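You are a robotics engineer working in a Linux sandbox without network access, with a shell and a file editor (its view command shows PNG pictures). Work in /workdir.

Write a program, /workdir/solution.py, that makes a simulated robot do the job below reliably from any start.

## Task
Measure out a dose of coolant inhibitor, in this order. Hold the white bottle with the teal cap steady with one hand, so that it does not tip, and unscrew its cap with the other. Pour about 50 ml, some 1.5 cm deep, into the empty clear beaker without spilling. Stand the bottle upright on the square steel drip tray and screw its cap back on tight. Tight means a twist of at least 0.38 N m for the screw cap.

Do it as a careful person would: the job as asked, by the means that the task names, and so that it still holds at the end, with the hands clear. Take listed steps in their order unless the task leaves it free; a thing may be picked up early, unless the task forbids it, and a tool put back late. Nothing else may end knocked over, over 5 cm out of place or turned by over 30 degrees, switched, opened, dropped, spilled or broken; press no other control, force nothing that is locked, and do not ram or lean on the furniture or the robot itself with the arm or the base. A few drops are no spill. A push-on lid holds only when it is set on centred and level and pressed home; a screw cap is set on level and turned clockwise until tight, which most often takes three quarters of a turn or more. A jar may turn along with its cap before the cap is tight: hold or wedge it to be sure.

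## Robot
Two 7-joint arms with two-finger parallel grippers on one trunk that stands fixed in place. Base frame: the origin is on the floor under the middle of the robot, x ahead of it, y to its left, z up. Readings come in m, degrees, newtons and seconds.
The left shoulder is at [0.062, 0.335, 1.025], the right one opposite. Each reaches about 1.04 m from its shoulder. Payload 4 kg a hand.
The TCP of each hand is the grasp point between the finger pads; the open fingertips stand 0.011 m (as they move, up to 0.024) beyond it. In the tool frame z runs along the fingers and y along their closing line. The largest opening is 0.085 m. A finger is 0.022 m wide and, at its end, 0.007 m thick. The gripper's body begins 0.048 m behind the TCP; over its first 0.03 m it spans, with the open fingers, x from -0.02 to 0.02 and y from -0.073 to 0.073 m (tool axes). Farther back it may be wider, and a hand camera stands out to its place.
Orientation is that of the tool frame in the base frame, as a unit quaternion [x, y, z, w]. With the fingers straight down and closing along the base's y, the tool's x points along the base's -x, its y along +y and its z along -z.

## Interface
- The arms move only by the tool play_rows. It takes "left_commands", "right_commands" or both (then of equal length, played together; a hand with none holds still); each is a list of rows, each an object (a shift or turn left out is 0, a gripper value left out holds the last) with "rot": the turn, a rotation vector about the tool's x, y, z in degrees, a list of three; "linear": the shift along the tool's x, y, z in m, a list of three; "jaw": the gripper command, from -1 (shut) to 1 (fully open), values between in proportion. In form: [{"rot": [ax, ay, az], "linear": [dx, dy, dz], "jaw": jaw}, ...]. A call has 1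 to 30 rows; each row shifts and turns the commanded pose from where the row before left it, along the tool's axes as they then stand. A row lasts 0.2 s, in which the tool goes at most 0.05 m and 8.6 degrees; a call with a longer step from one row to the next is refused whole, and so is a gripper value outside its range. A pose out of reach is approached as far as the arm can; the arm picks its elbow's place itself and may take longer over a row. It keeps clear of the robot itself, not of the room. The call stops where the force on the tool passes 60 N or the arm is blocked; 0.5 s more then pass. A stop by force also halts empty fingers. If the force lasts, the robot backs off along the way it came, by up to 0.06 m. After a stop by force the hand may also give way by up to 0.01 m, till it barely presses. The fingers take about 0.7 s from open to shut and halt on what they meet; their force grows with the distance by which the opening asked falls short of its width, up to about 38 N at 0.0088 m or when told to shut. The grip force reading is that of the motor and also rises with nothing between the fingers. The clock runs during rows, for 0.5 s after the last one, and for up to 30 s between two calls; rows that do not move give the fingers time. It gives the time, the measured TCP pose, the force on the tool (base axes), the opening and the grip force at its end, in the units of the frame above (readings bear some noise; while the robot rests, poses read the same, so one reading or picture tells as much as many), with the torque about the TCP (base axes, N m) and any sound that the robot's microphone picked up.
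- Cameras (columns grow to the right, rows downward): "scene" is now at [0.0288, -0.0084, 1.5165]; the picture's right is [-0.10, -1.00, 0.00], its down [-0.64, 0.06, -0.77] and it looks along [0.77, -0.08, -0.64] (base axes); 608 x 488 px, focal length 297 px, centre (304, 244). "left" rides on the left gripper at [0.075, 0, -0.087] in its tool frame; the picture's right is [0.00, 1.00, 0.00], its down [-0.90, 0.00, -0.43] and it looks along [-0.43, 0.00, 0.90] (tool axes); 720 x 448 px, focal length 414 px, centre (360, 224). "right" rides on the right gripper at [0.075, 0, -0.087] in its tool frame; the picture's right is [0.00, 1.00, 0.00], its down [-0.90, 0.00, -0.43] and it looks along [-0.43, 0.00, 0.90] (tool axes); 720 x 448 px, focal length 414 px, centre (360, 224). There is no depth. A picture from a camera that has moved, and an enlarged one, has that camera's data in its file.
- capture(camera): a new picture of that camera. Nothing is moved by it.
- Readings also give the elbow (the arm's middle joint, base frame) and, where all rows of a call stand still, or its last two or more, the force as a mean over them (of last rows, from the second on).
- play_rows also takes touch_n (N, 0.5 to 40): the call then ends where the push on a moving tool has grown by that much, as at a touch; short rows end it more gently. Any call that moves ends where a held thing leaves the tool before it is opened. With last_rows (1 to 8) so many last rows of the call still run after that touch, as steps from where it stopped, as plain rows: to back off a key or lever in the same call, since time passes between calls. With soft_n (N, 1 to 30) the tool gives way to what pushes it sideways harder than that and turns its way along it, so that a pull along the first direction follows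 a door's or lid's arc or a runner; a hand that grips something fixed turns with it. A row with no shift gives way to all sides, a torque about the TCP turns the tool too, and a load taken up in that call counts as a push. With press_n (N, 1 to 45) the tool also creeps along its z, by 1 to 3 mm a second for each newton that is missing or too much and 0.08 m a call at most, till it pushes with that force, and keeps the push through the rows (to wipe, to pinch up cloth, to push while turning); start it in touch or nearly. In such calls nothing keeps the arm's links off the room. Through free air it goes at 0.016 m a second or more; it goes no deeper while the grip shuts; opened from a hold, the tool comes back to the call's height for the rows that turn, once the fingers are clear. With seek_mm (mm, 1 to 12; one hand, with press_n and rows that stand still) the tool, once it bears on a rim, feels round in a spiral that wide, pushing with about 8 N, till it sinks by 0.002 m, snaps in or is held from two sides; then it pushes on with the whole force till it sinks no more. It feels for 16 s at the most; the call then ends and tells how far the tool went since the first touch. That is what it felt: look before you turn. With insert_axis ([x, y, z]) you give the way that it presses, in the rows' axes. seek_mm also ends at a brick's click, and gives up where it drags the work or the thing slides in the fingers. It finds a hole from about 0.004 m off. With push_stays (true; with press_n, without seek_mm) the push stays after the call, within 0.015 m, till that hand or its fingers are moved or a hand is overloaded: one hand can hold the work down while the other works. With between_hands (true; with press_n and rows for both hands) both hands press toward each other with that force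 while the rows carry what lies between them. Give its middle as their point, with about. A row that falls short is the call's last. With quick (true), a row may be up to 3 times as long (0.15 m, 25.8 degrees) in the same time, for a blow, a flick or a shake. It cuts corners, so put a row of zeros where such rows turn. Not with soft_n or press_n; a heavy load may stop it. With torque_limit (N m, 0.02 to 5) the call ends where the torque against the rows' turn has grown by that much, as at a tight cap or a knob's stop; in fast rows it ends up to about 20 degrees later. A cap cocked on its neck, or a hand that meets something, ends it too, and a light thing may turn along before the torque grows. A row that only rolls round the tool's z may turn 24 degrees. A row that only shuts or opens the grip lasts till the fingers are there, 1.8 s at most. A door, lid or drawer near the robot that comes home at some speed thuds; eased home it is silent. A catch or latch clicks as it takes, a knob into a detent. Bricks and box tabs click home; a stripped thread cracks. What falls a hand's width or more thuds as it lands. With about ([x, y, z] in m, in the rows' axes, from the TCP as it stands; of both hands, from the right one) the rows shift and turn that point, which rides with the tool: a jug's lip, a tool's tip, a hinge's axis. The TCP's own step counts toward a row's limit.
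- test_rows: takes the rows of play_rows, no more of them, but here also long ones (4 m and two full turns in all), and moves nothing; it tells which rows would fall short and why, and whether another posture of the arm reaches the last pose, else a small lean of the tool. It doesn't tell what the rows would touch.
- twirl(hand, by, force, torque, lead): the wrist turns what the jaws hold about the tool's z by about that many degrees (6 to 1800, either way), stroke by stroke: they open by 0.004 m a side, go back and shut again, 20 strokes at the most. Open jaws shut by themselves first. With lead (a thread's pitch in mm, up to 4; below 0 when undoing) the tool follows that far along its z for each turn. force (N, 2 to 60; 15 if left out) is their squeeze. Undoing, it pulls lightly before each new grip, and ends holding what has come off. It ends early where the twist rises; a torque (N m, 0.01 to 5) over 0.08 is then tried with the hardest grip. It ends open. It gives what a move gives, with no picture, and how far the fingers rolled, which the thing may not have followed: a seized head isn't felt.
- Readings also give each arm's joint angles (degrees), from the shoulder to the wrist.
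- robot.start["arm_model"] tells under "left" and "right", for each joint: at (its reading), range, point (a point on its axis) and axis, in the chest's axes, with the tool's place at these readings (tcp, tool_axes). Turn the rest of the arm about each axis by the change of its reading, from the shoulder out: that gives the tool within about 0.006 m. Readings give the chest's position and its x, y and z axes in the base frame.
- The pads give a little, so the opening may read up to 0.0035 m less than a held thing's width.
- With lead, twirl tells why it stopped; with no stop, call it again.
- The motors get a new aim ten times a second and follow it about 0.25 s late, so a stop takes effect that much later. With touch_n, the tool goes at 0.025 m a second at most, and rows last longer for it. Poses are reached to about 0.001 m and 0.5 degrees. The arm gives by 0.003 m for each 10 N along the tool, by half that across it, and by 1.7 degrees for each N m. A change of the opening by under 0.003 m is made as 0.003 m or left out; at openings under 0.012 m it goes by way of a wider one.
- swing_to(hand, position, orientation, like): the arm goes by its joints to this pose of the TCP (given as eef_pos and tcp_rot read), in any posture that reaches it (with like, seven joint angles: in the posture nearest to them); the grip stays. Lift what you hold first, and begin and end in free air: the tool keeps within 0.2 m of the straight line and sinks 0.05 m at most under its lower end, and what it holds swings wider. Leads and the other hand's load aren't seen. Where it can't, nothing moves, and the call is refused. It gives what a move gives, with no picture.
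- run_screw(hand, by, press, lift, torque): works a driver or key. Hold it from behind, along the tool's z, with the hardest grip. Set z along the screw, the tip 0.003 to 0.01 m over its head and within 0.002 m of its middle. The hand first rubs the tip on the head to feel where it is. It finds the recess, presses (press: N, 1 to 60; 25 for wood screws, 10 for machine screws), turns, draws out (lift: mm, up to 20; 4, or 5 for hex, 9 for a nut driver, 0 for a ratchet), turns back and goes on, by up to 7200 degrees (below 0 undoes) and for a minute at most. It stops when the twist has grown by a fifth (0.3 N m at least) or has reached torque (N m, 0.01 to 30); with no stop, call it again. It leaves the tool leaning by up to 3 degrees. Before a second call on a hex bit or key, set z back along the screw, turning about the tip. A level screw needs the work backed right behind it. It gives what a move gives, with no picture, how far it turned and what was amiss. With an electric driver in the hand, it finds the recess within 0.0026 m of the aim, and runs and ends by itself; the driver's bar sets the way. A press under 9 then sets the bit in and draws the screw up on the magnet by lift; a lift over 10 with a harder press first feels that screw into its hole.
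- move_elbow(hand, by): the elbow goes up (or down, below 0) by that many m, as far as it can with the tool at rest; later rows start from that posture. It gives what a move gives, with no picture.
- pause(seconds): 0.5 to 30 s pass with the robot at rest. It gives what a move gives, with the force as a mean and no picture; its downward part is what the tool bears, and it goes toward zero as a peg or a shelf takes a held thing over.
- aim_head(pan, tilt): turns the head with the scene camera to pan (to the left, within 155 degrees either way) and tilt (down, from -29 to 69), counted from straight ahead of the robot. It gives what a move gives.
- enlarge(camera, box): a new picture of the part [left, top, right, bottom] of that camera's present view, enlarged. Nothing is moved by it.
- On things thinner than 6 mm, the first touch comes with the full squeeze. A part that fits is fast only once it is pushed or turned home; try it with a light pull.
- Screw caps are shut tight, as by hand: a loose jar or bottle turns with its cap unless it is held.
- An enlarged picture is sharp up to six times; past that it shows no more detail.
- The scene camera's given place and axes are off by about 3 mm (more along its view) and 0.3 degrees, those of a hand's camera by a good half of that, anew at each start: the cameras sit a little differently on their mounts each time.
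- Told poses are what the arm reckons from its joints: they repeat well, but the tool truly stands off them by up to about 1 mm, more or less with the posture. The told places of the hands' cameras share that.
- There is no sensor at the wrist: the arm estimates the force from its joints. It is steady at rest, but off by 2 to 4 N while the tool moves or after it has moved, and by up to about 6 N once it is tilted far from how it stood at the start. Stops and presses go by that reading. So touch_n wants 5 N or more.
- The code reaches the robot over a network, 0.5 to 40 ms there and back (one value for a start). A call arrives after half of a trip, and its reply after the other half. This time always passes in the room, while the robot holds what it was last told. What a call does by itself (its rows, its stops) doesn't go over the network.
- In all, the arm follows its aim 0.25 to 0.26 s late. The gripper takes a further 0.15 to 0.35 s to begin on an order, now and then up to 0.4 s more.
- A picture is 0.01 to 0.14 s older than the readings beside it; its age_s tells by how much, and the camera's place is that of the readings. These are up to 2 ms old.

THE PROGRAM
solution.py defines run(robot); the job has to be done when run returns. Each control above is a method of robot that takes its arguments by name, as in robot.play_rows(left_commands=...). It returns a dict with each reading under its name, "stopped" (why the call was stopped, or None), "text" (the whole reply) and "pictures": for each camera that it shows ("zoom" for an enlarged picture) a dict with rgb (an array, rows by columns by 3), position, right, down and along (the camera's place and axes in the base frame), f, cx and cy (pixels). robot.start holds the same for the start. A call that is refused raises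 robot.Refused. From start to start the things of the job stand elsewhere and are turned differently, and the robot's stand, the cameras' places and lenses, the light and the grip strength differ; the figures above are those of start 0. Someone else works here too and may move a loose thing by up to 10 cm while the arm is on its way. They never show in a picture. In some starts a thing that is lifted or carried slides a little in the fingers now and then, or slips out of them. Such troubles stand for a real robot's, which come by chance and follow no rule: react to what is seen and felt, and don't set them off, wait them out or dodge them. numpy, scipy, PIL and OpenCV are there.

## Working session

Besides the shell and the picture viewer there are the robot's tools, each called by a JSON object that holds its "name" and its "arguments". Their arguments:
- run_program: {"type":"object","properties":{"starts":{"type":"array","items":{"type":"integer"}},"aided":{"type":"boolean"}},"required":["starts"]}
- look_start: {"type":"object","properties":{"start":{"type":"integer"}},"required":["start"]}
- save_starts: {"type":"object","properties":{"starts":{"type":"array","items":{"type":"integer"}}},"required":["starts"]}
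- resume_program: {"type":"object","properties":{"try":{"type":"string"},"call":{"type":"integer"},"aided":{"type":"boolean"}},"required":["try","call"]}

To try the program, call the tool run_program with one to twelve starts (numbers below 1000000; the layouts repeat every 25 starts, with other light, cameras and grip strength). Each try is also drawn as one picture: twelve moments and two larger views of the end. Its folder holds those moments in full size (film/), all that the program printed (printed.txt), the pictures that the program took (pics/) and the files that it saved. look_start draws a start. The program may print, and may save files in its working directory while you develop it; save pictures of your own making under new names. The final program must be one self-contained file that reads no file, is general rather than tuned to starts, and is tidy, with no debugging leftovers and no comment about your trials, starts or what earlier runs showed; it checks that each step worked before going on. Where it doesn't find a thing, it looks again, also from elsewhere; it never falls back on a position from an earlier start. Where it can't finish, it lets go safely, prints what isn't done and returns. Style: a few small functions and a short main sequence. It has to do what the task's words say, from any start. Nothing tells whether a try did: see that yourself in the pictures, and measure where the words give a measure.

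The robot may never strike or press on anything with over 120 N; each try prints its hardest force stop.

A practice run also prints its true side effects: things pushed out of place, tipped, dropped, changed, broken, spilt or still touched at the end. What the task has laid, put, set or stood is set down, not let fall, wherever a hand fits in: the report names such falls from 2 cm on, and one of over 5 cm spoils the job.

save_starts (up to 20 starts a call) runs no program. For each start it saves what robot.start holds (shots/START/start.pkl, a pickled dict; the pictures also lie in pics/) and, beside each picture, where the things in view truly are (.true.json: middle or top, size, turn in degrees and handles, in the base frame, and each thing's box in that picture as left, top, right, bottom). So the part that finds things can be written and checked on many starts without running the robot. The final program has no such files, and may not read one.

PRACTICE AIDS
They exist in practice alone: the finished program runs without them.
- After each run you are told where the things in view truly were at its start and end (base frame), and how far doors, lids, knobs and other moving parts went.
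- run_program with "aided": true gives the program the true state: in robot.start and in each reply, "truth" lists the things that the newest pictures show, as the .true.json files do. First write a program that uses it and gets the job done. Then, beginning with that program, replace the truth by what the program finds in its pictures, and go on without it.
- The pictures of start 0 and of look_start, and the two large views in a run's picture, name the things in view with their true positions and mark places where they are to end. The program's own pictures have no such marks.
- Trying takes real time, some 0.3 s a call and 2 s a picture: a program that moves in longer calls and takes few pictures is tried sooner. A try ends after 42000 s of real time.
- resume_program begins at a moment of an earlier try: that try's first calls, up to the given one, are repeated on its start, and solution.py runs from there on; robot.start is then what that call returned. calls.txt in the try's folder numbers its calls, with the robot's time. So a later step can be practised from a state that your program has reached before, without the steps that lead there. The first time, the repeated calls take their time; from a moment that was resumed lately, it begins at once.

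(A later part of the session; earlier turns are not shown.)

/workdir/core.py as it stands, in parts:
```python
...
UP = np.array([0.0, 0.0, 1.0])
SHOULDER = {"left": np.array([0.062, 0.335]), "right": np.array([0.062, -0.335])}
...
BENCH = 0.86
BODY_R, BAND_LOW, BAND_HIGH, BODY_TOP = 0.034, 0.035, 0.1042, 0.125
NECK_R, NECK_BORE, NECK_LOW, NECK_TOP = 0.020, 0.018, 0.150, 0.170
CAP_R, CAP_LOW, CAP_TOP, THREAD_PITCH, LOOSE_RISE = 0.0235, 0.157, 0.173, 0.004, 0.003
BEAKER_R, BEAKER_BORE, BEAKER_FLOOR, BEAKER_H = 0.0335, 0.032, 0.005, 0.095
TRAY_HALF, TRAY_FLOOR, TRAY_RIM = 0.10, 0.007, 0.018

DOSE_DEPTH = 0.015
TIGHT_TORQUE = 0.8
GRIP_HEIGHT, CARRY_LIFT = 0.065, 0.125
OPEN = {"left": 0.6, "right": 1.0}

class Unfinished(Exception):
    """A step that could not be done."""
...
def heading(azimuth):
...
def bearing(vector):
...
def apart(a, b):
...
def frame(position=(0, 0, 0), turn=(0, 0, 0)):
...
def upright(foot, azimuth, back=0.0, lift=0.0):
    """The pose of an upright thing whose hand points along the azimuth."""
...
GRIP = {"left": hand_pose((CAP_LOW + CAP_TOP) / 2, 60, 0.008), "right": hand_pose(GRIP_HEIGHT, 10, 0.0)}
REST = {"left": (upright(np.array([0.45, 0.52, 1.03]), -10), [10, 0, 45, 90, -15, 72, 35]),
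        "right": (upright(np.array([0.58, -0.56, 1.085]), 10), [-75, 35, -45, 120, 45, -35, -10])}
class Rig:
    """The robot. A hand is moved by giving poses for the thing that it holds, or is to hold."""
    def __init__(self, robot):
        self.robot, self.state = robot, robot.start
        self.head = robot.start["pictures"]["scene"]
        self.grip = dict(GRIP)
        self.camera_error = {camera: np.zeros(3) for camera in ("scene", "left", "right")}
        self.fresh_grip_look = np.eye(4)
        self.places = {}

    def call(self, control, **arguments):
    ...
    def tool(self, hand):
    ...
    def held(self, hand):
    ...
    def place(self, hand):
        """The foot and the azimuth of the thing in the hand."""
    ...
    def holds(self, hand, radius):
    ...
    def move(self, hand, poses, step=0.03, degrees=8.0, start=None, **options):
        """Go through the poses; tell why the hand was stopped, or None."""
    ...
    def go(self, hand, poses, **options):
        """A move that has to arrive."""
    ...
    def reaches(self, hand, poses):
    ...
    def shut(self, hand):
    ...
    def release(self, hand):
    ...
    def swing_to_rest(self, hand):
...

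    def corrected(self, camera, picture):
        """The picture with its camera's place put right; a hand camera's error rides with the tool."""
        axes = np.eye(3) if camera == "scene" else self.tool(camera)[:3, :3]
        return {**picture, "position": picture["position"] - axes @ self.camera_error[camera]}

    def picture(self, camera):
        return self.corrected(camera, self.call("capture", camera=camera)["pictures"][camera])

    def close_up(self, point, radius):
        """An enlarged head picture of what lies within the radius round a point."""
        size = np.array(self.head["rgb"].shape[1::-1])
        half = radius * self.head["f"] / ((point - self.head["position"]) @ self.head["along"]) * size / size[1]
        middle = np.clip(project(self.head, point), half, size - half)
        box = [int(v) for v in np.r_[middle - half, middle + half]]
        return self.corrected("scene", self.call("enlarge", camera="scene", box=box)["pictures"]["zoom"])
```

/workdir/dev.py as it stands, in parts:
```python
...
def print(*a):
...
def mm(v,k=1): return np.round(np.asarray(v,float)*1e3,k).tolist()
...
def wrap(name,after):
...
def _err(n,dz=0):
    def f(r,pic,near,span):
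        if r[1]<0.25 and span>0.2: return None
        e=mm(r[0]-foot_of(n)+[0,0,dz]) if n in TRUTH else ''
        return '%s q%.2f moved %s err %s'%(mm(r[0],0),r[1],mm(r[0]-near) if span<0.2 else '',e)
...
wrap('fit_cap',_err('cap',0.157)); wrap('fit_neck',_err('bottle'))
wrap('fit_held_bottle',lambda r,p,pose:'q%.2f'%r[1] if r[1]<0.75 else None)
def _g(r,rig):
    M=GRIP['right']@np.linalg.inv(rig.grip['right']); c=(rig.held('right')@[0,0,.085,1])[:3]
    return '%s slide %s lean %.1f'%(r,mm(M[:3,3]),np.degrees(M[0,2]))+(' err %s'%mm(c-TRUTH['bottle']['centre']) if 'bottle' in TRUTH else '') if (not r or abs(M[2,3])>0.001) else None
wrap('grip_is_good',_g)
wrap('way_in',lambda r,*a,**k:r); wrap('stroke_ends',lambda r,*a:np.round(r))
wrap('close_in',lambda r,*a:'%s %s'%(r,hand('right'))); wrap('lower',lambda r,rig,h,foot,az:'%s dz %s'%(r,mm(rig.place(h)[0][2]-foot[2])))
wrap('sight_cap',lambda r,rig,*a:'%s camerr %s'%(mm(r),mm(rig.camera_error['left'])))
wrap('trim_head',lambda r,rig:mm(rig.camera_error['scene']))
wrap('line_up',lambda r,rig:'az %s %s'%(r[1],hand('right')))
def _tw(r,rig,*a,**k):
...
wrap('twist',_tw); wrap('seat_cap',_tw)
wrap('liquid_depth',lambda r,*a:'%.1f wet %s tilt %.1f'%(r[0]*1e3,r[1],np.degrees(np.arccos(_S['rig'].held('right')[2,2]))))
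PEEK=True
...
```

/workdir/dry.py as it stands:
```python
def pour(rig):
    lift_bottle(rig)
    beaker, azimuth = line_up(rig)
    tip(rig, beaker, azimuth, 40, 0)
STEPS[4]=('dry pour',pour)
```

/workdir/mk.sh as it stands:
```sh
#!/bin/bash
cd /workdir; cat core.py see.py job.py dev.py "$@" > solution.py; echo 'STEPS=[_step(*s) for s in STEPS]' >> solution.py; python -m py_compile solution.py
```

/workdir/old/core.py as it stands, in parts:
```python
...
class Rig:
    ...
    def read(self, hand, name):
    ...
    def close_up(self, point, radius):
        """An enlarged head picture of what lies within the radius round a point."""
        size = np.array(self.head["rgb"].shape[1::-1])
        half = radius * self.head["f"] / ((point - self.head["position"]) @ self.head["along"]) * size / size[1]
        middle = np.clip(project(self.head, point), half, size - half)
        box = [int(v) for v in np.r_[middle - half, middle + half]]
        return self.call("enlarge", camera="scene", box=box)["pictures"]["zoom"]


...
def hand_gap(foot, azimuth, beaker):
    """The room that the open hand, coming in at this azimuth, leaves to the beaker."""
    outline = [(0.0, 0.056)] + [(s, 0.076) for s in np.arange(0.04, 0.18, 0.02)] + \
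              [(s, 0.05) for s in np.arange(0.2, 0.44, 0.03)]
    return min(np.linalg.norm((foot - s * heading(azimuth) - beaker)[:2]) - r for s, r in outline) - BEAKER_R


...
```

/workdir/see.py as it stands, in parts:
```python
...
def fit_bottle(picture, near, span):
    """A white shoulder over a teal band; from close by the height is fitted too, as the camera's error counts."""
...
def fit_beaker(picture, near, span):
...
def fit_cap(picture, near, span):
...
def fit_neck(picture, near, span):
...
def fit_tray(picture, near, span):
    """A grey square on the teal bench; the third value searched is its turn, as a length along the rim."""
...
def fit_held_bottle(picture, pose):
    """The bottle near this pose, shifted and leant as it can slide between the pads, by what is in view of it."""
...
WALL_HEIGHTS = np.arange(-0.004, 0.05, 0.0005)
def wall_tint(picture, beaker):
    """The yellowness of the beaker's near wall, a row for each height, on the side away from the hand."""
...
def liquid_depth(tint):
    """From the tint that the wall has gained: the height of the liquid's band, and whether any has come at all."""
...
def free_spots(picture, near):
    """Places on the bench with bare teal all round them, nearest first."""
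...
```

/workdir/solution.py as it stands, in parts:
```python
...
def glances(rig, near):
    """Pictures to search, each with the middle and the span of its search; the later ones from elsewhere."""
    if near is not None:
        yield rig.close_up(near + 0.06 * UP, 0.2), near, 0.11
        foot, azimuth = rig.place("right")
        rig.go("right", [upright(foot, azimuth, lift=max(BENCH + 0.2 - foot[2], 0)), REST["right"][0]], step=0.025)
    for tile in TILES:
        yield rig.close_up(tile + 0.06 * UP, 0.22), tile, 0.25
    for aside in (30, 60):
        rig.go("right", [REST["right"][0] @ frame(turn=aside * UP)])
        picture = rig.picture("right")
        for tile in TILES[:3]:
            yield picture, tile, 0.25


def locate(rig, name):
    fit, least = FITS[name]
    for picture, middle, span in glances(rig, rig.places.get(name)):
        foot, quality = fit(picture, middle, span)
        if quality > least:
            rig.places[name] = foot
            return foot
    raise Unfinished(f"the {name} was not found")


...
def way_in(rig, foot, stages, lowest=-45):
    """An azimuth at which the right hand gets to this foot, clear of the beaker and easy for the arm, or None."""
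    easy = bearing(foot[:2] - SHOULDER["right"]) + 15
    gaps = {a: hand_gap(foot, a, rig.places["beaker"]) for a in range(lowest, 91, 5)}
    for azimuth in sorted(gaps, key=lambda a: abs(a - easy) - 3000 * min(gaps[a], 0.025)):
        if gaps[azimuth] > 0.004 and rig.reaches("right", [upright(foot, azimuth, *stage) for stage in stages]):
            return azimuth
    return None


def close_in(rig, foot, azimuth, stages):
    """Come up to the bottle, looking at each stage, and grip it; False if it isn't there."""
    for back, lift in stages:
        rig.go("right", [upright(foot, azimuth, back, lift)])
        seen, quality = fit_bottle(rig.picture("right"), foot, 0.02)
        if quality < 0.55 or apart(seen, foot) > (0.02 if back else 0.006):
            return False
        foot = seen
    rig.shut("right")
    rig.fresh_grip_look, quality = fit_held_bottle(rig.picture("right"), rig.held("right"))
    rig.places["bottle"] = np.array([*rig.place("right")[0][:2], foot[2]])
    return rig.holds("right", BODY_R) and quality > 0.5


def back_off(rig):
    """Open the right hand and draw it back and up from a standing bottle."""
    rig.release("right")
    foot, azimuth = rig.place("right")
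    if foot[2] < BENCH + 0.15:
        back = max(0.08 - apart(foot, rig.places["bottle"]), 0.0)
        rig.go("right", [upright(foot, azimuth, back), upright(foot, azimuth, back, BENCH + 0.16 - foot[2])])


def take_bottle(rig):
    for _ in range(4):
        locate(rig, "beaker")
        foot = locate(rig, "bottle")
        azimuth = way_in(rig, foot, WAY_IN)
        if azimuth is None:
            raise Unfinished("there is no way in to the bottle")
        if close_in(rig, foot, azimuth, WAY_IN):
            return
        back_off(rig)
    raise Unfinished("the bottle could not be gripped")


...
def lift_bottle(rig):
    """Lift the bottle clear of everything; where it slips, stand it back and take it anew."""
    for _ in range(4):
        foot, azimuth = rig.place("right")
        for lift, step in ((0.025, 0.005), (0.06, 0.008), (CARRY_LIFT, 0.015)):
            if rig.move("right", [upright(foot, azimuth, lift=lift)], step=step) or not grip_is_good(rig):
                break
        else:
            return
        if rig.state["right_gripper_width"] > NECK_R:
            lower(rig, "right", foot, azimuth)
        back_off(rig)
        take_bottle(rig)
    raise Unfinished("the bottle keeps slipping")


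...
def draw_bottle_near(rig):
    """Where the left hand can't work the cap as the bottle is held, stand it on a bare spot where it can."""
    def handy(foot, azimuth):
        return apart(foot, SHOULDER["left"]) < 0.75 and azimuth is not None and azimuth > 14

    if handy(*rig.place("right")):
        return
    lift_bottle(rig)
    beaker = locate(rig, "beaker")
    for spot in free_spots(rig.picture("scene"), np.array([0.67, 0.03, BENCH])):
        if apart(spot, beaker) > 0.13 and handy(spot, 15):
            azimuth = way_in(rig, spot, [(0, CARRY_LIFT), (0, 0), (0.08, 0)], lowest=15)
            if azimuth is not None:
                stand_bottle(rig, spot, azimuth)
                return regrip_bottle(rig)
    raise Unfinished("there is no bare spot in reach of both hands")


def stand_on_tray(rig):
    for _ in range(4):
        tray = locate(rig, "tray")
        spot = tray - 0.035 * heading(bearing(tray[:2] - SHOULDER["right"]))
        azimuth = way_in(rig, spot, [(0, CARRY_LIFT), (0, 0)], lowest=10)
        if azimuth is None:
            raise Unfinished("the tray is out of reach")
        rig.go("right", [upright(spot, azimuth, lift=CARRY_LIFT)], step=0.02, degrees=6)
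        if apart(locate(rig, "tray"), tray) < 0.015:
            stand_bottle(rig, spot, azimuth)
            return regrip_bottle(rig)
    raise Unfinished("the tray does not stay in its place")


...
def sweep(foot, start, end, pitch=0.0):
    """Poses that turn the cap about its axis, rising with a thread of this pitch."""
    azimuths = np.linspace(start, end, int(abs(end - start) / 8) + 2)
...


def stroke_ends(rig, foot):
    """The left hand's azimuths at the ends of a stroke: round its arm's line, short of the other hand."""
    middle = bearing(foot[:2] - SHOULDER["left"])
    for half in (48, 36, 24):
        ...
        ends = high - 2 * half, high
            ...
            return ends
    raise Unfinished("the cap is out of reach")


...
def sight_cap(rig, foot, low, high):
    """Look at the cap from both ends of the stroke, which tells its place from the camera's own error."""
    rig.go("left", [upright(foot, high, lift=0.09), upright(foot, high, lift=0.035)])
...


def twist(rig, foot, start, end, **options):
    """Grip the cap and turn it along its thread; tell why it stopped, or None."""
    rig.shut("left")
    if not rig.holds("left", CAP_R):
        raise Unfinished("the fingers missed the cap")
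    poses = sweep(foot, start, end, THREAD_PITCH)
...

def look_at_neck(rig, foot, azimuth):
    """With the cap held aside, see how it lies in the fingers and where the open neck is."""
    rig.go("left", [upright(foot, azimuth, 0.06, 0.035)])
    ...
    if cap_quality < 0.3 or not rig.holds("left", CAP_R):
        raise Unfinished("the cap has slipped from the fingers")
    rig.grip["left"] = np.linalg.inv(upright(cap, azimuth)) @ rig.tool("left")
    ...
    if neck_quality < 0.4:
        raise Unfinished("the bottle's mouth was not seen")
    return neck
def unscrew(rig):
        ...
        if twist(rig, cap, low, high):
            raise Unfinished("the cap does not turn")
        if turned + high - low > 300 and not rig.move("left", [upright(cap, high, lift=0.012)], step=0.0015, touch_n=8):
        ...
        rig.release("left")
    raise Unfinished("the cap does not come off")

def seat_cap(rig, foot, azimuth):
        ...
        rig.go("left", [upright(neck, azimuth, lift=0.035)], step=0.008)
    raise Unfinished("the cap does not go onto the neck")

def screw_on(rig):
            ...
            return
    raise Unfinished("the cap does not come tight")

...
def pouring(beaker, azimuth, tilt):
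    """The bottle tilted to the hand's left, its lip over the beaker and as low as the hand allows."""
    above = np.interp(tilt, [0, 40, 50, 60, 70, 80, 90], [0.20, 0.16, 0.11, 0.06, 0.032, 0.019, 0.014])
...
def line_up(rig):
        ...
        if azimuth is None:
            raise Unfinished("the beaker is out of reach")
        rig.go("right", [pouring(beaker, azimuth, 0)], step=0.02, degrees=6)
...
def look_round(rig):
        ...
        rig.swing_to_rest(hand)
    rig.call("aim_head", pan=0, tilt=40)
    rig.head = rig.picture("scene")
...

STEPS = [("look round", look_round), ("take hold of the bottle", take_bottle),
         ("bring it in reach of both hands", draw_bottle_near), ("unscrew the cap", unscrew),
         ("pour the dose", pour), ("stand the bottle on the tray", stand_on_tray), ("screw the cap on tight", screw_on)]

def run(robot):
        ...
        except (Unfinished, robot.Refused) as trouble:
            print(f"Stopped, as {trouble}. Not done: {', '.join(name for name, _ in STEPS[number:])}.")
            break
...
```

View /workdir/v/m.png

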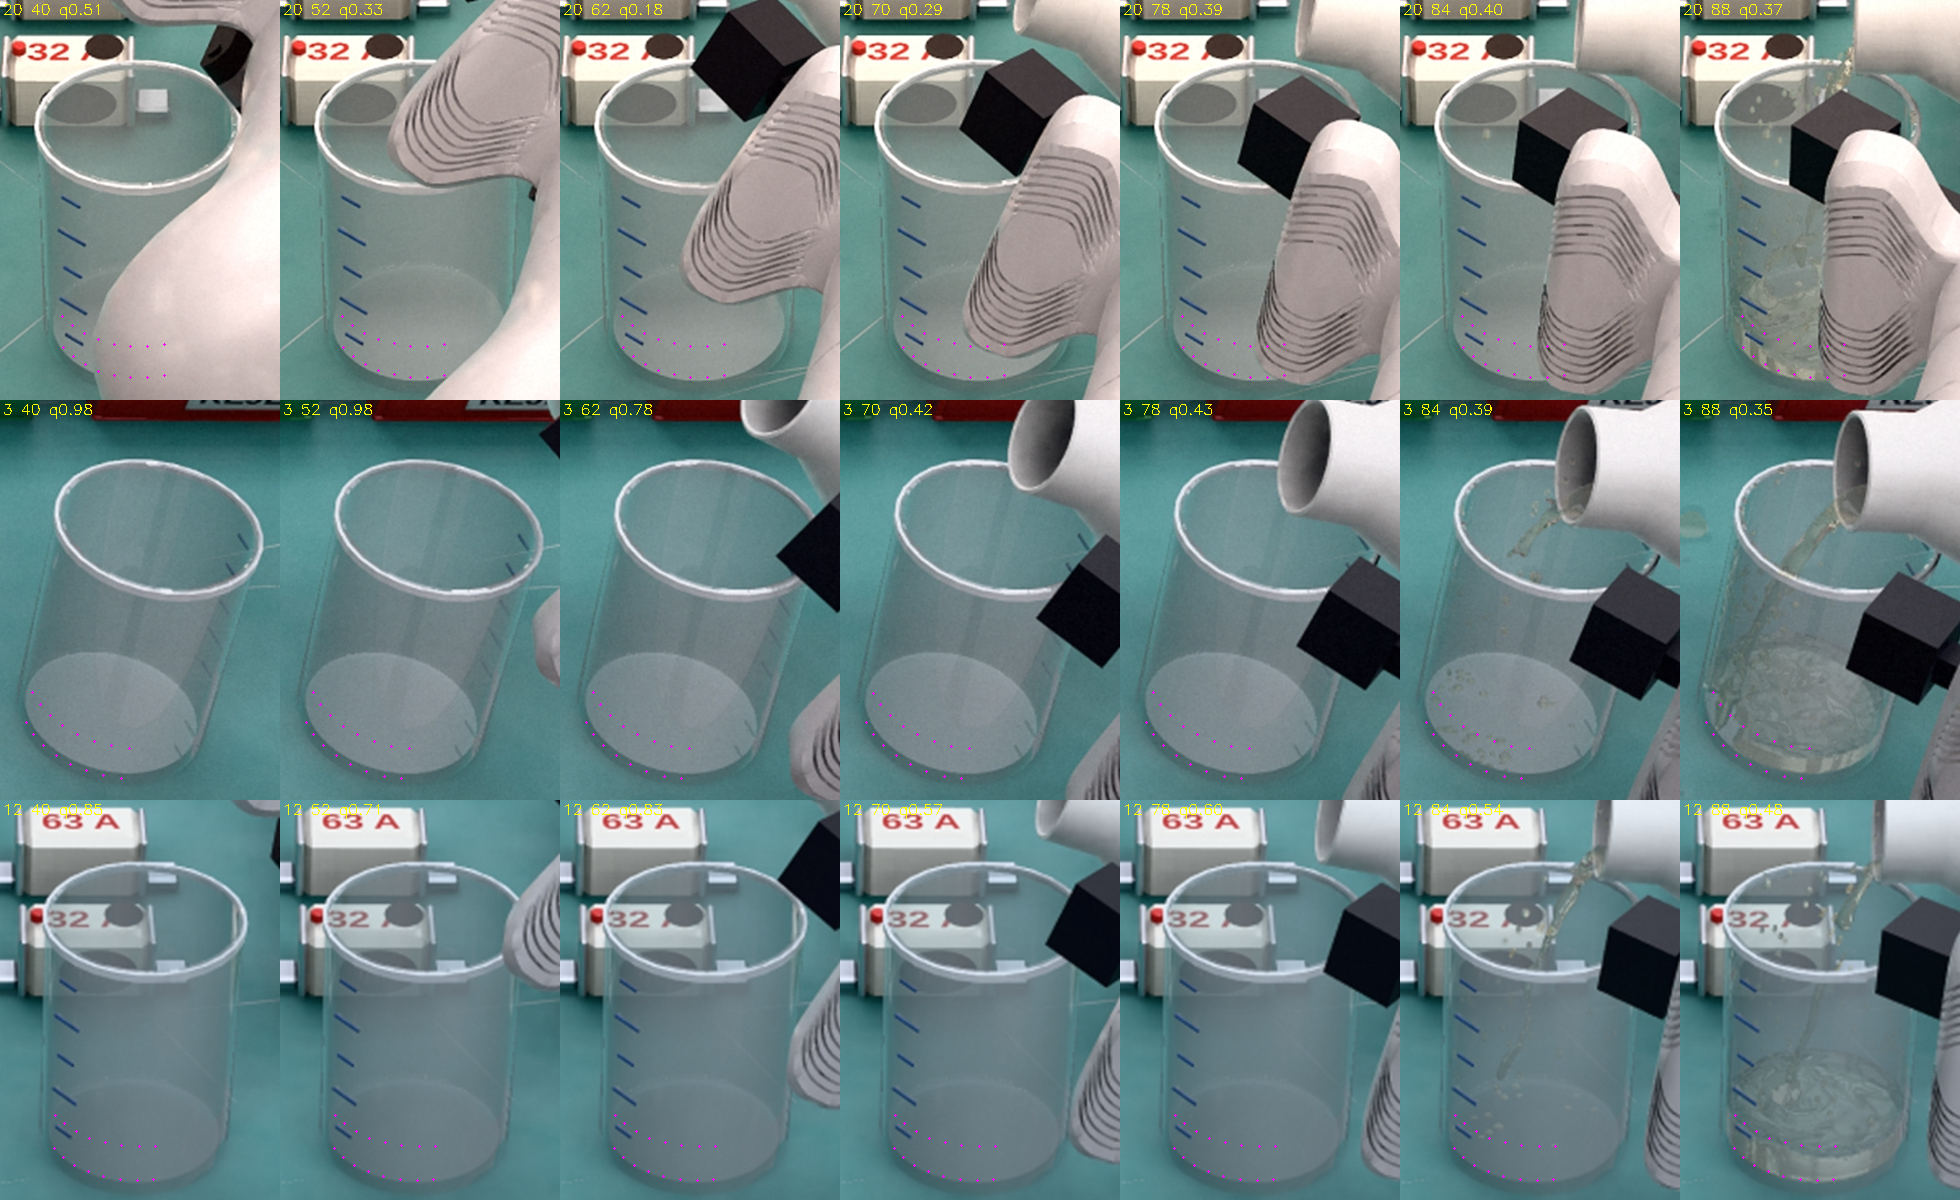

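```bash
cd /workdir && python - <<'E'
s=open('core.py').read()
s=s.replace('''DOSE_DEPTH = 0.015
TIGHT_TORQUE = 0.8
GRIP_HEIGHT, CARRY_LIFT = 0.065, 0.125
''','''DOSE_DEPTH, RISE_PER_DEGREE, READY_TILT = 0.0155, 0.0045, 40
FIRM_TORQUE, LEAST_TORQUE = 0.8, 0.5
GRIP_HEIGHT, CARRY_LIFT, CAP_LIFT = 0.065, 0.15, 0.035
''')
s=s.replace('''self.camera_error = {camera: np.zeros(3) for camera in ("scene", "left", "right")}''','''self.left_camera_error = np.zeros(3)''')
old=s[s.index('    def corrected('):s.index('    def close_up(')]
s=s.replace(old,'''    def picture(self, camera):
        picture = self.call("capture", camera=camera)["pictures"][camera]
        error = self.tool("left")[:3, :3] @ self.left_camera_error if camera == "left" else 0.0
        return {**picture, "position": picture["position"] - error}

''')
s=s.replace('''return self.corrected("scene", self.call("enlarge", camera="scene", box=box)["pictures"]["zoom"])''','''return self.call("enlarge", camera="scene", box=box)["pictures"]["zoom"]''')
open('core.py','w').write(s)
E
cat > job.py <<'E'


# ---------------------------------------------------------------- finding things

FITS = {"bottle": (fit_bottle, 0.6), "beaker": (fit_beaker, 0.4), "tray": (fit_tray, 0.5)}
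TILES = [np.array([0.72, y, BENCH]) for y in (0.0, -0.38, 0.38, -0.19, 0.19)]


def glances(rig, near):
    """Pictures to search, each with the middle and the span of its search; the later ones from elsewhere."""
    if near is not None:
        yield rig.close_up(near + 0.06 * UP, 0.2), near, 0.11
        rest_right_arm(rig)
    for tile in TILES:
        yield rig.close_up(tile + 0.06 * UP, 0.22), tile, 0.25
    for aside in (30, 60):
        rig.go("right", [REST["right"][0] @ frame(turn=aside * UP)])
        picture = rig.picture("right")
        for tile in TILES[:3]:
            yield picture, tile, 0.25


def rest_right_arm(rig):
    foot, azimuth = rig.place("right")
    rig.go("right", [upright(foot, azimuth, lift=max(BENCH + 0.2 - foot[2], 0)), REST["right"][0]], step=0.025)


def locate(rig, name):
    fit, least = FITS[name]
    for picture, middle, span in glances(rig, rig.places.get(name)):
        foot, quality = fit(picture, middle, span)
        if quality > least:
            rig.places[name] = foot
            return foot
    raise Unfinished(f"the {name} was not found")


def lower(rig, hand, foot, azimuth):
    """Go down till the held thing is felt to stand; a touch that comes early has to come twice."""
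    height = np.inf
    for _ in range(6):
        rig.move(hand, [upright(foot, azimuth, lift=-0.008)], step=0.003, touch_n=6)
        last, height = height, rig.place(hand)[0][2] - foot[2]
        if height < 0.004 or last - height < 0.003:
            return


# ---------------------------------------------------------------- the bottle

WAY_IN = [(0.10, 0.16), (0.10, 0.0), (0.05, 0.0), (0.0, 0.0)]


def hand_gap(foot, azimuth, beaker):
    """The room that the open hand, coming in at this azimuth, leaves to the beaker."""
    outline = [(0.0, 0.056)] + [(s, 0.076) for s in np.arange(0.04, 0.18, 0.02)] + \
              [(s, 0.05) for s in np.arange(0.2, 0.44, 0.03)]
    return min(apart(foot - s * heading(azimuth), beaker) - r for s, r in outline) - BEAKER_R


def way_in(rig, foot, stages, lowest=-45):
    """An azimuth at which the right hand gets to this foot, clear of the beaker and easy for the arm, or None."""
    easy = bearing(foot[:2] - SHOULDER["right"]) + 15
    gaps = {a: hand_gap(foot, a, rig.places["beaker"]) for a in range(lowest, 91, 5)}
    for azimuth in sorted(gaps, key=lambda a: abs(a - easy) - 3000 * min(gaps[a], 0.025)):
        if gaps[azimuth] > 0.004 and rig.reaches("right", [upright(foot, azimuth, *stage) for stage in stages]):
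            return azimuth
    return None


def close_in(rig, foot, azimuth, stages):
    """Come up to the bottle, looking at each stage, and grip it; False if it isn't there."""
    for back, lift in stages:
        rig.go("right", [upright(foot, azimuth, back, lift)])
        seen, quality = fit_bottle(rig.picture("right"), foot, 0.02)
        if quality < 0.55 or apart(seen, foot) > (0.02 if back else 0.006):
            return False
        foot = seen
    rig.shut("right")
    rig.fresh_grip_look, quality = fit_held_bottle(rig.picture("right"), rig.held("right"))
    rig.places["bottle"] = np.array([*rig.place("right")[0][:2], foot[2]])
    return rig.holds("right", BODY_R) and quality > 0.5


def back_off(rig):
    """Open the right hand and draw it back and up from a standing bottle."""
    rig.release("right")
    foot, azimuth = rig.place("right")
    if foot[2] < BENCH + 0.14:
        back = max(0.08 - apart(foot, rig.places["bottle"]), 0.0)
        rig.go("right", [upright(foot, azimuth, back), upright(foot, azimuth, back, BENCH + 0.16 - foot[2])])


def take_bottle(rig):
    for _ in range(4):
        locate(rig, "beaker")
        foot = locate(rig, "bottle")
        azimuth = way_in(rig, foot, WAY_IN)
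        if azimuth is None:
            raise Unfinished("there is no way in to the bottle")
        if close_in(rig, foot, azimuth, WAY_IN):
            return
        back_off(rig)
    raise Unfinished("the bottle could not be gripped")


def follow_slide(rig):
    """Allow for how the bottle has slid in the fingers, and tell how far (m); infinity if it isn't seen there."""
    look, quality = fit_held_bottle(rig.picture("right"), rig.tool("right") @ np.linalg.inv(GRIP["right"]))
    if quality < 0.5 or not rig.holds("right", BODY_R):
        return np.inf
    slide = look @ np.linalg.inv(rig.fresh_grip_look)
    rig.grip["right"] = np.linalg.inv(slide) @ GRIP["right"]
    return np.linalg.norm(slide[:3] @ [0, 0, GRIP_HEIGHT, 1] - GRIP_HEIGHT * UP)


def lift_bottle(rig):
    """Lift the bottle gently clear of everything; where it slips, stand it back and take it anew."""
    for _ in range(4):
        foot, azimuth = rig.place("right")
        for lift, step in ((0.025, 0.005), (0.06, 0.008), (CARRY_LIFT, 0.015)):
            if rig.move("right", [upright(foot, azimuth, lift=lift)], step=step) or follow_slide(rig) > 0.015:
                break
        else:
            return
        if rig.state["right_gripper_width"] > NECK_R:
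            lower(rig, "right", foot, azimuth)
        back_off(rig)
        take_bottle(rig)
    raise Unfinished("the bottle keeps slipping")


def carry_over(rig, spot, lowest=-45):
    """Carry the bottle to above this spot; False if the hand can't stand it there."""
    azimuth = way_in(rig, spot, [(0, CARRY_LIFT), (0, 0), (0.08, 0)], lowest)
    if azimuth is not None:
        rig.go("right", [upright(spot, azimuth, lift=CARRY_LIFT)], step=0.02, degrees=6)
    return azimuth is not None


def stand_bottle(rig, spot):
    """Stand the bottle on the spot below it, let it settle there and hold it anew."""
    azimuth = rig.place("right")[1]
    for lift in (0.07, 0.02):
        if follow_slide(rig) == np.inf:
            break
        rig.go("right", [upright(spot, azimuth, lift=lift)], step=0.015)
    lower(rig, "right", spot, azimuth)
    rig.places["bottle"] = spot
    rig.release("right")
    if not close_in(rig, spot, azimuth, WAY_IN[-1:]):
        back_off(rig)
        take_bottle(rig)


def stand_bottle_back(rig):
    foot, azimuth = rig.place("right")
    rig.go("right", [upright(foot, azimuth, lift=BENCH + CARRY_LIFT - foot[2])], step=0.02, degrees=6)
    if not carry_over(rig, rig.places["bottle"]):
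        raise Unfinished("the bottle's old place is out of reach")
    stand_bottle(rig, rig.places["bottle"])


def draw_bottle_near(rig):
    """Where the left hand can't work the cap as the bottle is held, stand it on a bare spot where it can."""
    foot, azimuth = rig.place("right")
    if apart(foot, SHOULDER["left"]) < 0.75 and azimuth > 14:
        return
    lift_bottle(rig)
    beaker = locate(rig, "beaker")
    for spot in free_spots(rig.picture("scene"), np.array([0.67, 0.03, BENCH])):
        if apart(spot, beaker) > 0.13 and apart(spot, SHOULDER["left"]) < 0.75 and carry_over(rig, spot, 15):
            return stand_bottle(rig, spot)
    raise Unfinished("there is no bare spot in reach of both hands")


def stand_on_tray(rig):
    for _ in range(4):
        tray = locate(rig, "tray")
        spot = tray - 0.035 * heading(bearing(tray[:2] - SHOULDER["right"]))
        follow_slide(rig)
        if not carry_over(rig, spot, 10):
            raise Unfinished("the tray is out of reach")
        seen, quality = fit_tray(rig.close_up(tray, 0.2), tray, 0.03)
        if quality > 0.4 and apart(seen, tray) < 0.02:
            stand_bottle(rig, spot)
            if apart(rig.places["bottle"], tray) > TRAY_HALF - BODY_R:
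                raise Unfinished("the bottle does not stand on the tray")
            return
    raise Unfinished("the tray does not stay in its place")


# ---------------------------------------------------------------- the cap

def sweep(foot, start, end, pitch=0.0):
    """Poses that turn the cap about its axis, rising with a thread of this pitch."""
    azimuths = np.linspace(start, end, int(abs(end - start) / 8) + 2)
    return [upright(foot, a, lift=pitch * (a - start) / 360) for a in azimuths]


def stroke_ends(rig, foot):
    """The left hand's azimuths at the ends of a stroke: round its arm's line, short of the other hand."""
    middle = bearing(foot[:2] - SHOULDER["left"])
    for half in (48, 36, 24):
        high = min(middle + half, rig.place("right")[1] - 5)
        ends = high - 2 * half, high
        if rig.reaches("left", [upright(foot, high, lift=0.05), *sweep(foot, *ends[::-1])[::2]]):
            return ends
    raise Unfinished("the cap is out of reach")


def see_cap(rig, foot, azimuth):
    """Look down at the cap on the bottle; its place is told as the foot of a bottle that it would close."""
    rig.go("left", sweep(foot + CAP_LIFT * UP, rig.place("left")[1], azimuth))
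    seen, quality = fit_cap(rig.picture("left"), foot, 0.012)
    if quality < 0.4:
        raise Unfinished("the cap is not on the bottle")
    return seen


def sight_cap(rig, foot, low, high):
    """Look at the cap from both ends of the stroke, which tells its place from the camera's own error."""
    rig.go("left", [upright(foot, high, lift=0.09)])
    first, second = see_cap(rig, foot, high), see_cap(rig, foot, low)
    at_high, at_low = (frame(turn=a * UP)[:3, :3] for a in (high, low))
    error = np.linalg.lstsq(at_high - at_low, first - second, rcond=1e-6)[0]
    error[2] = (first[2] + second[2]) / 2 - foot[2]
    rig.left_camera_error += error @ GRIP["left"][:3, :3]
    return (first + second - (at_high + at_low) @ error) / 2


def grip_cap(rig, cap, azimuth):
    rig.go("left", sweep(cap, rig.place("left")[1], azimuth))
    rig.shut("left")
    if not rig.holds("left", CAP_R):
        raise Unfinished("the fingers missed the cap")


def twist(rig, cap, start, end, **options):
    """Grip the cap and turn it along its thread; tell why it stopped, or None."""
    grip_cap(rig, cap, start)
    poses = sweep(cap, start, end, THREAD_PITCH)
    return rig.move("left", poses[1:], start=poses[0], **options)


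def pull_cap(rig, foot, azimuth):
    """Pull lightly at the gripped cap; tell whether it came off and is held above the neck."""
    return not (rig.move("left", [upright(foot, azimuth, lift=0.015)], step=0.0015, touch_n=8)
                or rig.move("left", [upright(foot, azimuth, lift=CAP_LIFT)], step=0.008)) and rig.holds("left", CAP_R)


def take_cap_off(rig, foot, low, high):
    for turned in np.arange(0, 1100, high - low):
        cap = foot + UP * THREAD_PITCH * turned / 360 if turned < 300 else see_cap(rig, foot, high)
        if twist(rig, cap, low, high):
            raise Unfinished("the cap does not turn")
        if turned + high - low >= 300 and pull_cap(rig, foot, high):
            return
        rig.release("left")
    raise Unfinished("the cap does not come off")


def look_at_neck(rig, foot, azimuth):
    """With the cap held aside, see how it lies in the fingers and where the open neck is."""
    rig.go("left", [upright(foot, azimuth, 0.06, CAP_LIFT)])
    picture = rig.picture("left")
    cap, cap_quality = fit_cap(picture, rig.place("left")[0], 0.012)
    if cap_quality < 0.3 or not rig.holds("left", CAP_R):
        raise Unfinished("the cap has slipped from the fingers")
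    rig.grip["left"] = np.linalg.inv(upright(cap, azimuth)) @ rig.tool("left")
    neck, neck_quality = fit_neck(picture, foot, 0.012)
    if neck_quality < 0.4:
        raise Unfinished("the bottle's mouth was not seen")
    return neck


def unscrew(rig):
    low, high = stroke_ends(rig, rig.places["bottle"])
    foot = sight_cap(rig, rig.places["bottle"], low, high)
    take_cap_off(rig, foot, low, high)
    look_at_neck(rig, foot, high)
    rig.go("left", [upright(foot, high, 0.06, 0.14), REST["left"][0]])


def seat_cap(rig, foot, azimuth):
    """Set the cap on the neck and see that it settles there; give the foot under the neck."""
    for _ in range(4):
        neck = look_at_neck(rig, foot, azimuth)
        rig.go("left", [upright(neck, azimuth, lift=CAP_LIFT), upright(neck, azimuth, lift=0.022)], step=0.015)
        lower(rig, "left", neck + LOOSE_RISE * UP, azimuth)
        rig.release("left")
        cap = see_cap(rig, neck, azimuth)
        if cap[2] - neck[2] < LOOSE_RISE + 0.004 and apart(cap, neck) < 0.004:
            return neck
        grip_cap(rig, cap, azimuth)
        pull_cap(rig, foot, azimuth)
    raise Unfinished("the cap does not go onto the neck")


def run_cap_down(rig, foot, low, high):
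    """Turn the cap till a fresh stroke stops at once; False if that comes too soon for a thread, or never."""
    turned = 0.0
    while turned < 800:
        cap = foot + UP * max(LOOSE_RISE - THREAD_PITCH * turned / 360, 0.0)
        stopped = twist(rig, cap, high, low, degrees=4, torque_limit=FIRM_TORQUE if turned < 400 else LEAST_TORQUE)
        stroke = high - rig.place("left")[1]
        turned += stroke
        rig.release("left")
        if stopped and stroke < 8:
            return turned > 180
    return False


def screw_on(rig):
    foot = rig.places["bottle"]
    low, high = stroke_ends(rig, foot)
    rig.go("left", [upright(foot, high, 0.06, 0.14)])
    for attempt in range(3):
        if attempt:
            take_cap_off(rig, foot, low, high)
        foot = seat_cap(rig, foot, high)
        if run_cap_down(rig, foot, low, high):
            return
    raise Unfinished("the cap does not come tight")


# ---------------------------------------------------------------- pouring

def pouring(beaker, azimuth, tilt):
    """The bottle tilted to the hand's left, its lip over the beaker and as low as the hand allows."""
    above = np.interp(tilt, [0, 30, 50, 60, 70, 80, 90], [0.225, 0.2, 0.13, 0.09, 0.052, 0.022, 0.014])
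    lip = beaker + UP * (BEAKER_H + above) - 0.012 * heading(azimuth + 90)
    return upright(lip, azimuth) @ frame(turn=(-tilt, 0, 0)) @ frame((0, -NECK_R, -NECK_TOP))


def tip(rig, beaker, azimuth, start, end):
    tilts = np.linspace(start, end, int(np.ceil(abs(end - start) / 5)) + 1)[1:]
    rig.go("right", [pouring(beaker, azimuth, tilt) for tilt in tilts])


def pouring_azimuth(rig, beaker):
    """One that is in reach all through the pour and keeps the arm out of the head's view of the beaker."""
    for aside in (0, 10, 20, -5, 30, -10, 40):
        azimuth = max(bearing(beaker) + 22, 0) + aside
        if rig.reaches("right", [pouring(beaker, azimuth, tilt) for tilt in range(0, 101, 10)]):
            return azimuth
    raise Unfinished("the beaker is out of reach")


def see_beaker(rig, beaker, span):
    picture = rig.close_up(beaker + 0.05 * UP, 0.085)
    return picture, *fit_beaker(picture, beaker, span)


def line_up(rig):
    """Bring the bottle over the beaker, tilted short of pouring; give the beaker's foot and the hand's azimuth."""
    for _ in range(4):
        beaker = rig.places["beaker"]
        azimuth = pouring_azimuth(rig, beaker)
        rig.go("right", [pouring(beaker, azimuth, 0)], step=0.02, degrees=6)
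        if follow_slide(rig) > 0.025:
            stand_bottle_back(rig)
            lift_bottle(rig)
            continue
        tip(rig, beaker, azimuth, 0, READY_TILT)
        _, seen, quality = see_beaker(rig, beaker, 0.025)
        if quality > 0.4:
            rig.places["beaker"] = seen
            return seen, azimuth
        tip(rig, beaker, azimuth, READY_TILT, 0)
        locate(rig, "beaker")
    raise Unfinished("the bottle could not be brought over the beaker")


def gauge(rig, beaker, empty):
    """The depth of the liquid, whether any has come, and whether the beaker is still there."""
    picture, _, quality = see_beaker(rig, beaker, 0.003)
    return *liquid_depth(wall_tint(picture, beaker) - empty), quality > 0.15


def fill(rig, beaker, azimuth, empty):
    """Tip on bit by bit, letting each gush run out, and tip back as the level comes up to the dose."""
    tilt, depth, wet, there, enough = READY_TILT, 0.0, False, True, DOSE_DEPTH - 0.0012
    while there and depth < enough and tilt < 100:
        if not wet:
            follow_slide(rig)
        step = np.clip((DOSE_DEPTH - depth) / RISE_PER_DEGREE, 0.5, np.interp(tilt, [60, 75], [4, 1.5]))
        tip(rig, beaker, azimuth, tilt, tilt + step)
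        tilt, last = tilt + step, -1.0
        depth, wet, there = gauge(rig, beaker, empty)
        while there and wet and abs(depth - last) > 0.0007 and depth < enough:
            rig.call("pause", seconds=0.5)
            last, (depth, _, there) = depth, gauge(rig, beaker, empty)
    tip(rig, beaker, azimuth, tilt, READY_TILT)


def pour(rig):
    lift_bottle(rig)
    empty = None
    for _ in range(3):
        beaker, azimuth = line_up(rig)
        if empty is None:
            empty = wall_tint(see_beaker(rig, beaker, 0.003)[0], beaker)
        fill(rig, beaker, azimuth, empty)
        depth, _, there = gauge(rig, beaker, empty)
        tip(rig, beaker, azimuth, READY_TILT, 0)
        if there and depth > DOSE_DEPTH - 0.0025:
            return print(f"The dose stands {1000 * depth:.1f} mm deep.")
    raise Unfinished(f"the dose only came to a depth of {1000 * depth:.1f} mm")


# ---------------------------------------------------------------- the job

def look_round(rig):
    for hand in REST:
        rig.swing_to_rest(hand)
    rig.call("aim_head", pan=0, tilt=40)
    rig.head = rig.picture("scene")
    locate(rig, "tray")


def in_the_air(rig, hand, radius):
    return rig.holds(hand, radius) and np.linalg.norm(rig.place(hand)[0] - rig.places["bottle"]) > 0.015


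def put_bottle_down(rig):
    if in_the_air(rig, "right", BODY_R):
        stand_bottle_back(rig)


def put_cap_back(rig):
    if in_the_air(rig, "left", CAP_R) and rig.holds("right", BODY_R) and not in_the_air(rig, "right", BODY_R):
        screw_on(rig)


def lay_cap_down(rig):
    if in_the_air(rig, "left", CAP_R):
        for spot in free_spots(rig.picture("scene"), np.array([0.6, 0.3, BENCH]))[:1]:
            foot, azimuth = rig.place("left")
            rig.go("left", [upright(foot, azimuth, lift=0.05), upright(spot, 0, lift=0.1), upright(spot, 0, lift=-0.13)])
            lower(rig, "left", spot - CAP_LOW * UP, 0)


def clear_left_hand(rig):
    if not in_the_air(rig, "left", CAP_R):
        rig.release("left")
        foot, azimuth = rig.place("left")
        rig.go("left", [upright(foot, azimuth, lift=max(BENCH + 0.11 - foot[2], 0)), REST["left"][0]])


def clear_right_hand(rig):
    if not in_the_air(rig, "right", BODY_R):
        back_off(rig)
        rest_right_arm(rig)


def attempt(rig, step):
    """Do a step; tell whether it worked."""
    try:
        step(rig)
    except (Unfinished, rig.robot.Refused) as trouble:
        print(f"Trouble: {trouble}.")
        return False
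    return True


STEPS = [("look round", look_round), ("take hold of the bottle", take_bottle),
         ("bring it in reach of both hands", draw_bottle_near), ("unscrew the cap", unscrew),
         ("pour the dose", pour), ("stand the bottle on the tray", stand_on_tray), ("screw the cap on tight", screw_on)]


def run(robot):
    rig = Rig(robot)
    for number, (_, step) in enumerate(STEPS):
        if not attempt(rig, step):
            print(f"Not done: {', '.join(name for name, _ in STEPS[number:])}.")
            break
    for step in (put_bottle_down, put_cap_back, lay_cap_down, clear_left_hand, clear_right_hand):
        attempt(rig, step)
E
python - <<'E'
s=open('/workdir/dev.py').read()
a=s.index('def _g(r,rig):'); b=s.index("wrap('way_in'")
s=s[:a]+'''def _g(r,rig):
    M=GRIP['right']@np.linalg.inv(rig.grip['right']); c=(rig.held('right')@[0,0,.085,1])[:3]
    e=c-TRUTH['bottle']['centre'] if 'bottle' in TRUTH else np.zeros(3)
    new=abs(r-_S.get('slide',0))>0.0015 or r==np.inf; _S['slide']=r if new else _S.get('slide',0)
    return '%.1f slide %s lean %.1f tilt %.0f'%(r*1e3,mm(M[:3,3]),np.degrees(M[0,2]),np.degrees(np.arccos(rig.held('right')[2,2])))+' err %s'%mm(e) if new else None
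wrap('follow_slide',_g)
'''+s[b:]
s=s.replace("rig.camera_error['left']","rig.left_camera_error").replace("wrap('trim_head',lambda r,rig:mm(rig.camera_error['scene']))\n","")
s=s.replace("'%s dz %s'%(r,mm(","'%s dz %s'%(h,mm(")
s=s.replace("""'%.1f wet %s tilt %.1f'%(r[0]*1e3,r[1],np.degrees(np.arccos(_S['rig'].held('right')[2,2]))))""","""'%.1f wet %s tilt %.1f mean %.3f q%.2f'%(r[0]*1e3,r[1],np.degrees(np.arccos(_S['rig'].held('right')[2,2])),a[0][WALL_HEIGHTS>BEAKER_FLOOR].mean(),_S['q']))""")
s=s.replace("        if r[1]<0.25 and span>0.2: return None\n","        _S['q']=r[1]\n        if (r[1]<0.25 and span>0.2) or span<0.004: return None\n")
s=s.replace("wrap('fit_held_bottle',lambda r,p,pose:'q%.2f'%r[1] if r[1]<0.75 else None)","wrap('fit_held_bottle',lambda r,p,pose:'q%.2f'%r[1] if r[1]<0.65 else None)")
open('/workdir/dev.py','w').write(s)
open('/workdir/dry.py','w').write('''def pour(rig):
    lift_bottle(rig)
    beaker, azimuth = line_up(rig)
    empty = wall_tint(see_beaker(rig, beaker, 0.003)[0], beaker)
    for t in (40,50,60):
        follow_slide(rig); tip(rig,beaker,azimuth,t,t+10); gauge(rig,beaker,empty)
    tip(rig, beaker, azimuth, 70, 0)
STEPS[4]=('dry pour',pour)
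''')
E
grep -n "places" core.py; ./mk.sh dry.py
```

```text
72:        self.places = {}
```

```bash
cd /workdir && python - <<'E'
s=open('job.py').read()
def rep(a,b,new):
    global s
    i=s.index(a); j=s.index(b,i); s=s[:i]+new+s[j:]
s=s.replace('''WAY_IN = [(0.10, 0.16), (0.10, 0.0), (0.05, 0.0), (0.0, 0.0)]
''','''# Stages of the right hand's way: how far back from the bottle's place, and how far above it.
WAY_IN = [(0.10, 0.16), (0.10, 0.0), (0.05, 0.0), (0.0, 0.0)]
WAY_DOWN = [(0.0, CARRY_LIFT), (0.0, 0.0), (0.08, 0.0)]
''')
rep('def carry_over(','# ---------------------------------------------------------------- the cap','''def carry(rig, spot, azimuth):
    rig.go("right", [upright(spot, azimuth, lift=CARRY_LIFT)], step=0.02, degrees=6)


def stand_bottle(rig, spot, azimuth):
    """Stand the carried bottle on this spot, let it settle there and hold it anew."""
    carry(rig, spot, azimuth)
    for lift in (0.07, 0.02):
        if follow_slide(rig) == np.inf:
            break
        rig.go("right", [upright(spot, azimuth, lift=lift)], step=0.015)
    lower(rig, "right", spot, azimuth)
    rig.places["bottle"] = spot
    rig.release("right")
    if not close_in(rig, spot, azimuth, WAY_IN[-1:]):
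        back_off(rig)
        take_bottle(rig)


def stand_bottle_back(rig):
    foot, azimuth = rig.place("right")
    carry(rig, np.array([*foot[:2], BENCH]), azimuth)
    azimuth = way_in(rig, rig.places["bottle"], WAY_DOWN)
    if azimuth is None:
        raise Unfinished("the bottle's old place is out of reach")
    stand_bottle(rig, rig.places["bottle"], azimuth)


def draw_bottle_near(rig):
    """Where the left hand can't work the cap as the bottle is held, stand it on a bare spot where it can."""
    foot, azimuth = rig.place("right")
    if apart(foot, SHOULDER["left"]) < 0.75 and azimuth > 14:
        return
    lift_bottle(rig)
    beaker = locate(rig, "beaker")
    for spot in free_spots(rig.picture("scene"), np.array([0.67, 0.03, BENCH])):
        if apart(spot, beaker) > 0.13 and apart(spot, SHOULDER["left"]) < 0.75:
            azimuth = way_in(rig, spot, WAY_DOWN, lowest=15)
            if azimuth is not None:
                return stand_bottle(rig, spot, azimuth)
    raise Unfinished("there is no bare spot in reach of both hands")


def stand_on_tray(rig):
    for _ in range(4):
        tray = rig.places["tray"]
        spot = tray - 0.035 * heading(bearing(tray[:2] - SHOULDER["right"]))
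        azimuth = way_in(rig, spot, WAY_DOWN[:2], lowest=10)
        if azimuth is None:
            raise Unfinished("the tray is out of reach")
        follow_slide(rig)
        carry(rig, spot, azimuth)
        if apart(locate(rig, "tray"), tray) < 0.015:
            stand_bottle(rig, spot, azimuth)
            if apart(rig.places["bottle"], tray) < TRAY_HALF - BODY_R:
                return
            lift_bottle(rig)
    raise Unfinished("the bottle does not come to stand on the tray")


''')
s=s.replace('''        grip_cap(rig, cap, azimuth)
        pull_cap(rig, foot, azimuth)
''','''        grip_cap(rig, cap, azimuth)
        if not pull_cap(rig, foot, azimuth):
            rig.release("left")
            return neck
''')
rep('def gauge(','def pour(','''def gauge(rig, beaker, empty):
    """Watch the level till it stands or is up to the dose; give its depth and whether the beaker is still there."""
    last = np.inf
    for _ in range(6):
        picture, _, quality = see_beaker(rig, beaker, 0.003)
        depth, wet = liquid_depth(wall_tint(picture, beaker) - empty)
        if not wet or depth > ENOUGH or abs(depth - last) < 0.0007:
            break
        last = depth
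        rig.call("pause", seconds=0.5)
    return depth, quality > 0.15


def fill(rig, beaker, azimuth, empty):
    """Tip on bit by bit, letting each gush run out, and tip back as the level comes up to the dose."""
    tilt, depth, there = READY_TILT, 0.0, True
    while there and depth < ENOUGH and tilt < 100:
        if not depth:
            follow_slide(rig)
        step = np.clip((DOSE_DEPTH - depth) / RISE_PER_DEGREE, 0.5, np.interp(tilt, [60, 75], [4, 1.5]))
        tip(rig, beaker, azimuth, tilt, tilt + step)
        tilt += step
        depth, there = gauge(rig, beaker, empty)
    tip(rig, beaker, azimuth, tilt, READY_TILT)


''')
s=s.replace("depth, _, there = gauge(rig, beaker, empty)","depth, there = gauge(rig, beaker, empty)")
open('job.py','w').write(s)
c=open('core.py').read()
c=c.replace("DOSE_DEPTH, RISE_PER_DEGREE, READY_TILT = 0.0155, 0.0045, 40","DOSE_DEPTH, ENOUGH, RISE_PER_DEGREE, READY_TILT = 0.0155, 0.0143, 0.0045, 40")
open('core.py','w').write(c)
E
./mk.sh dry.py; python -m pyflakes solution.py 2>/dev/null | head
```

```text
(no output)
```

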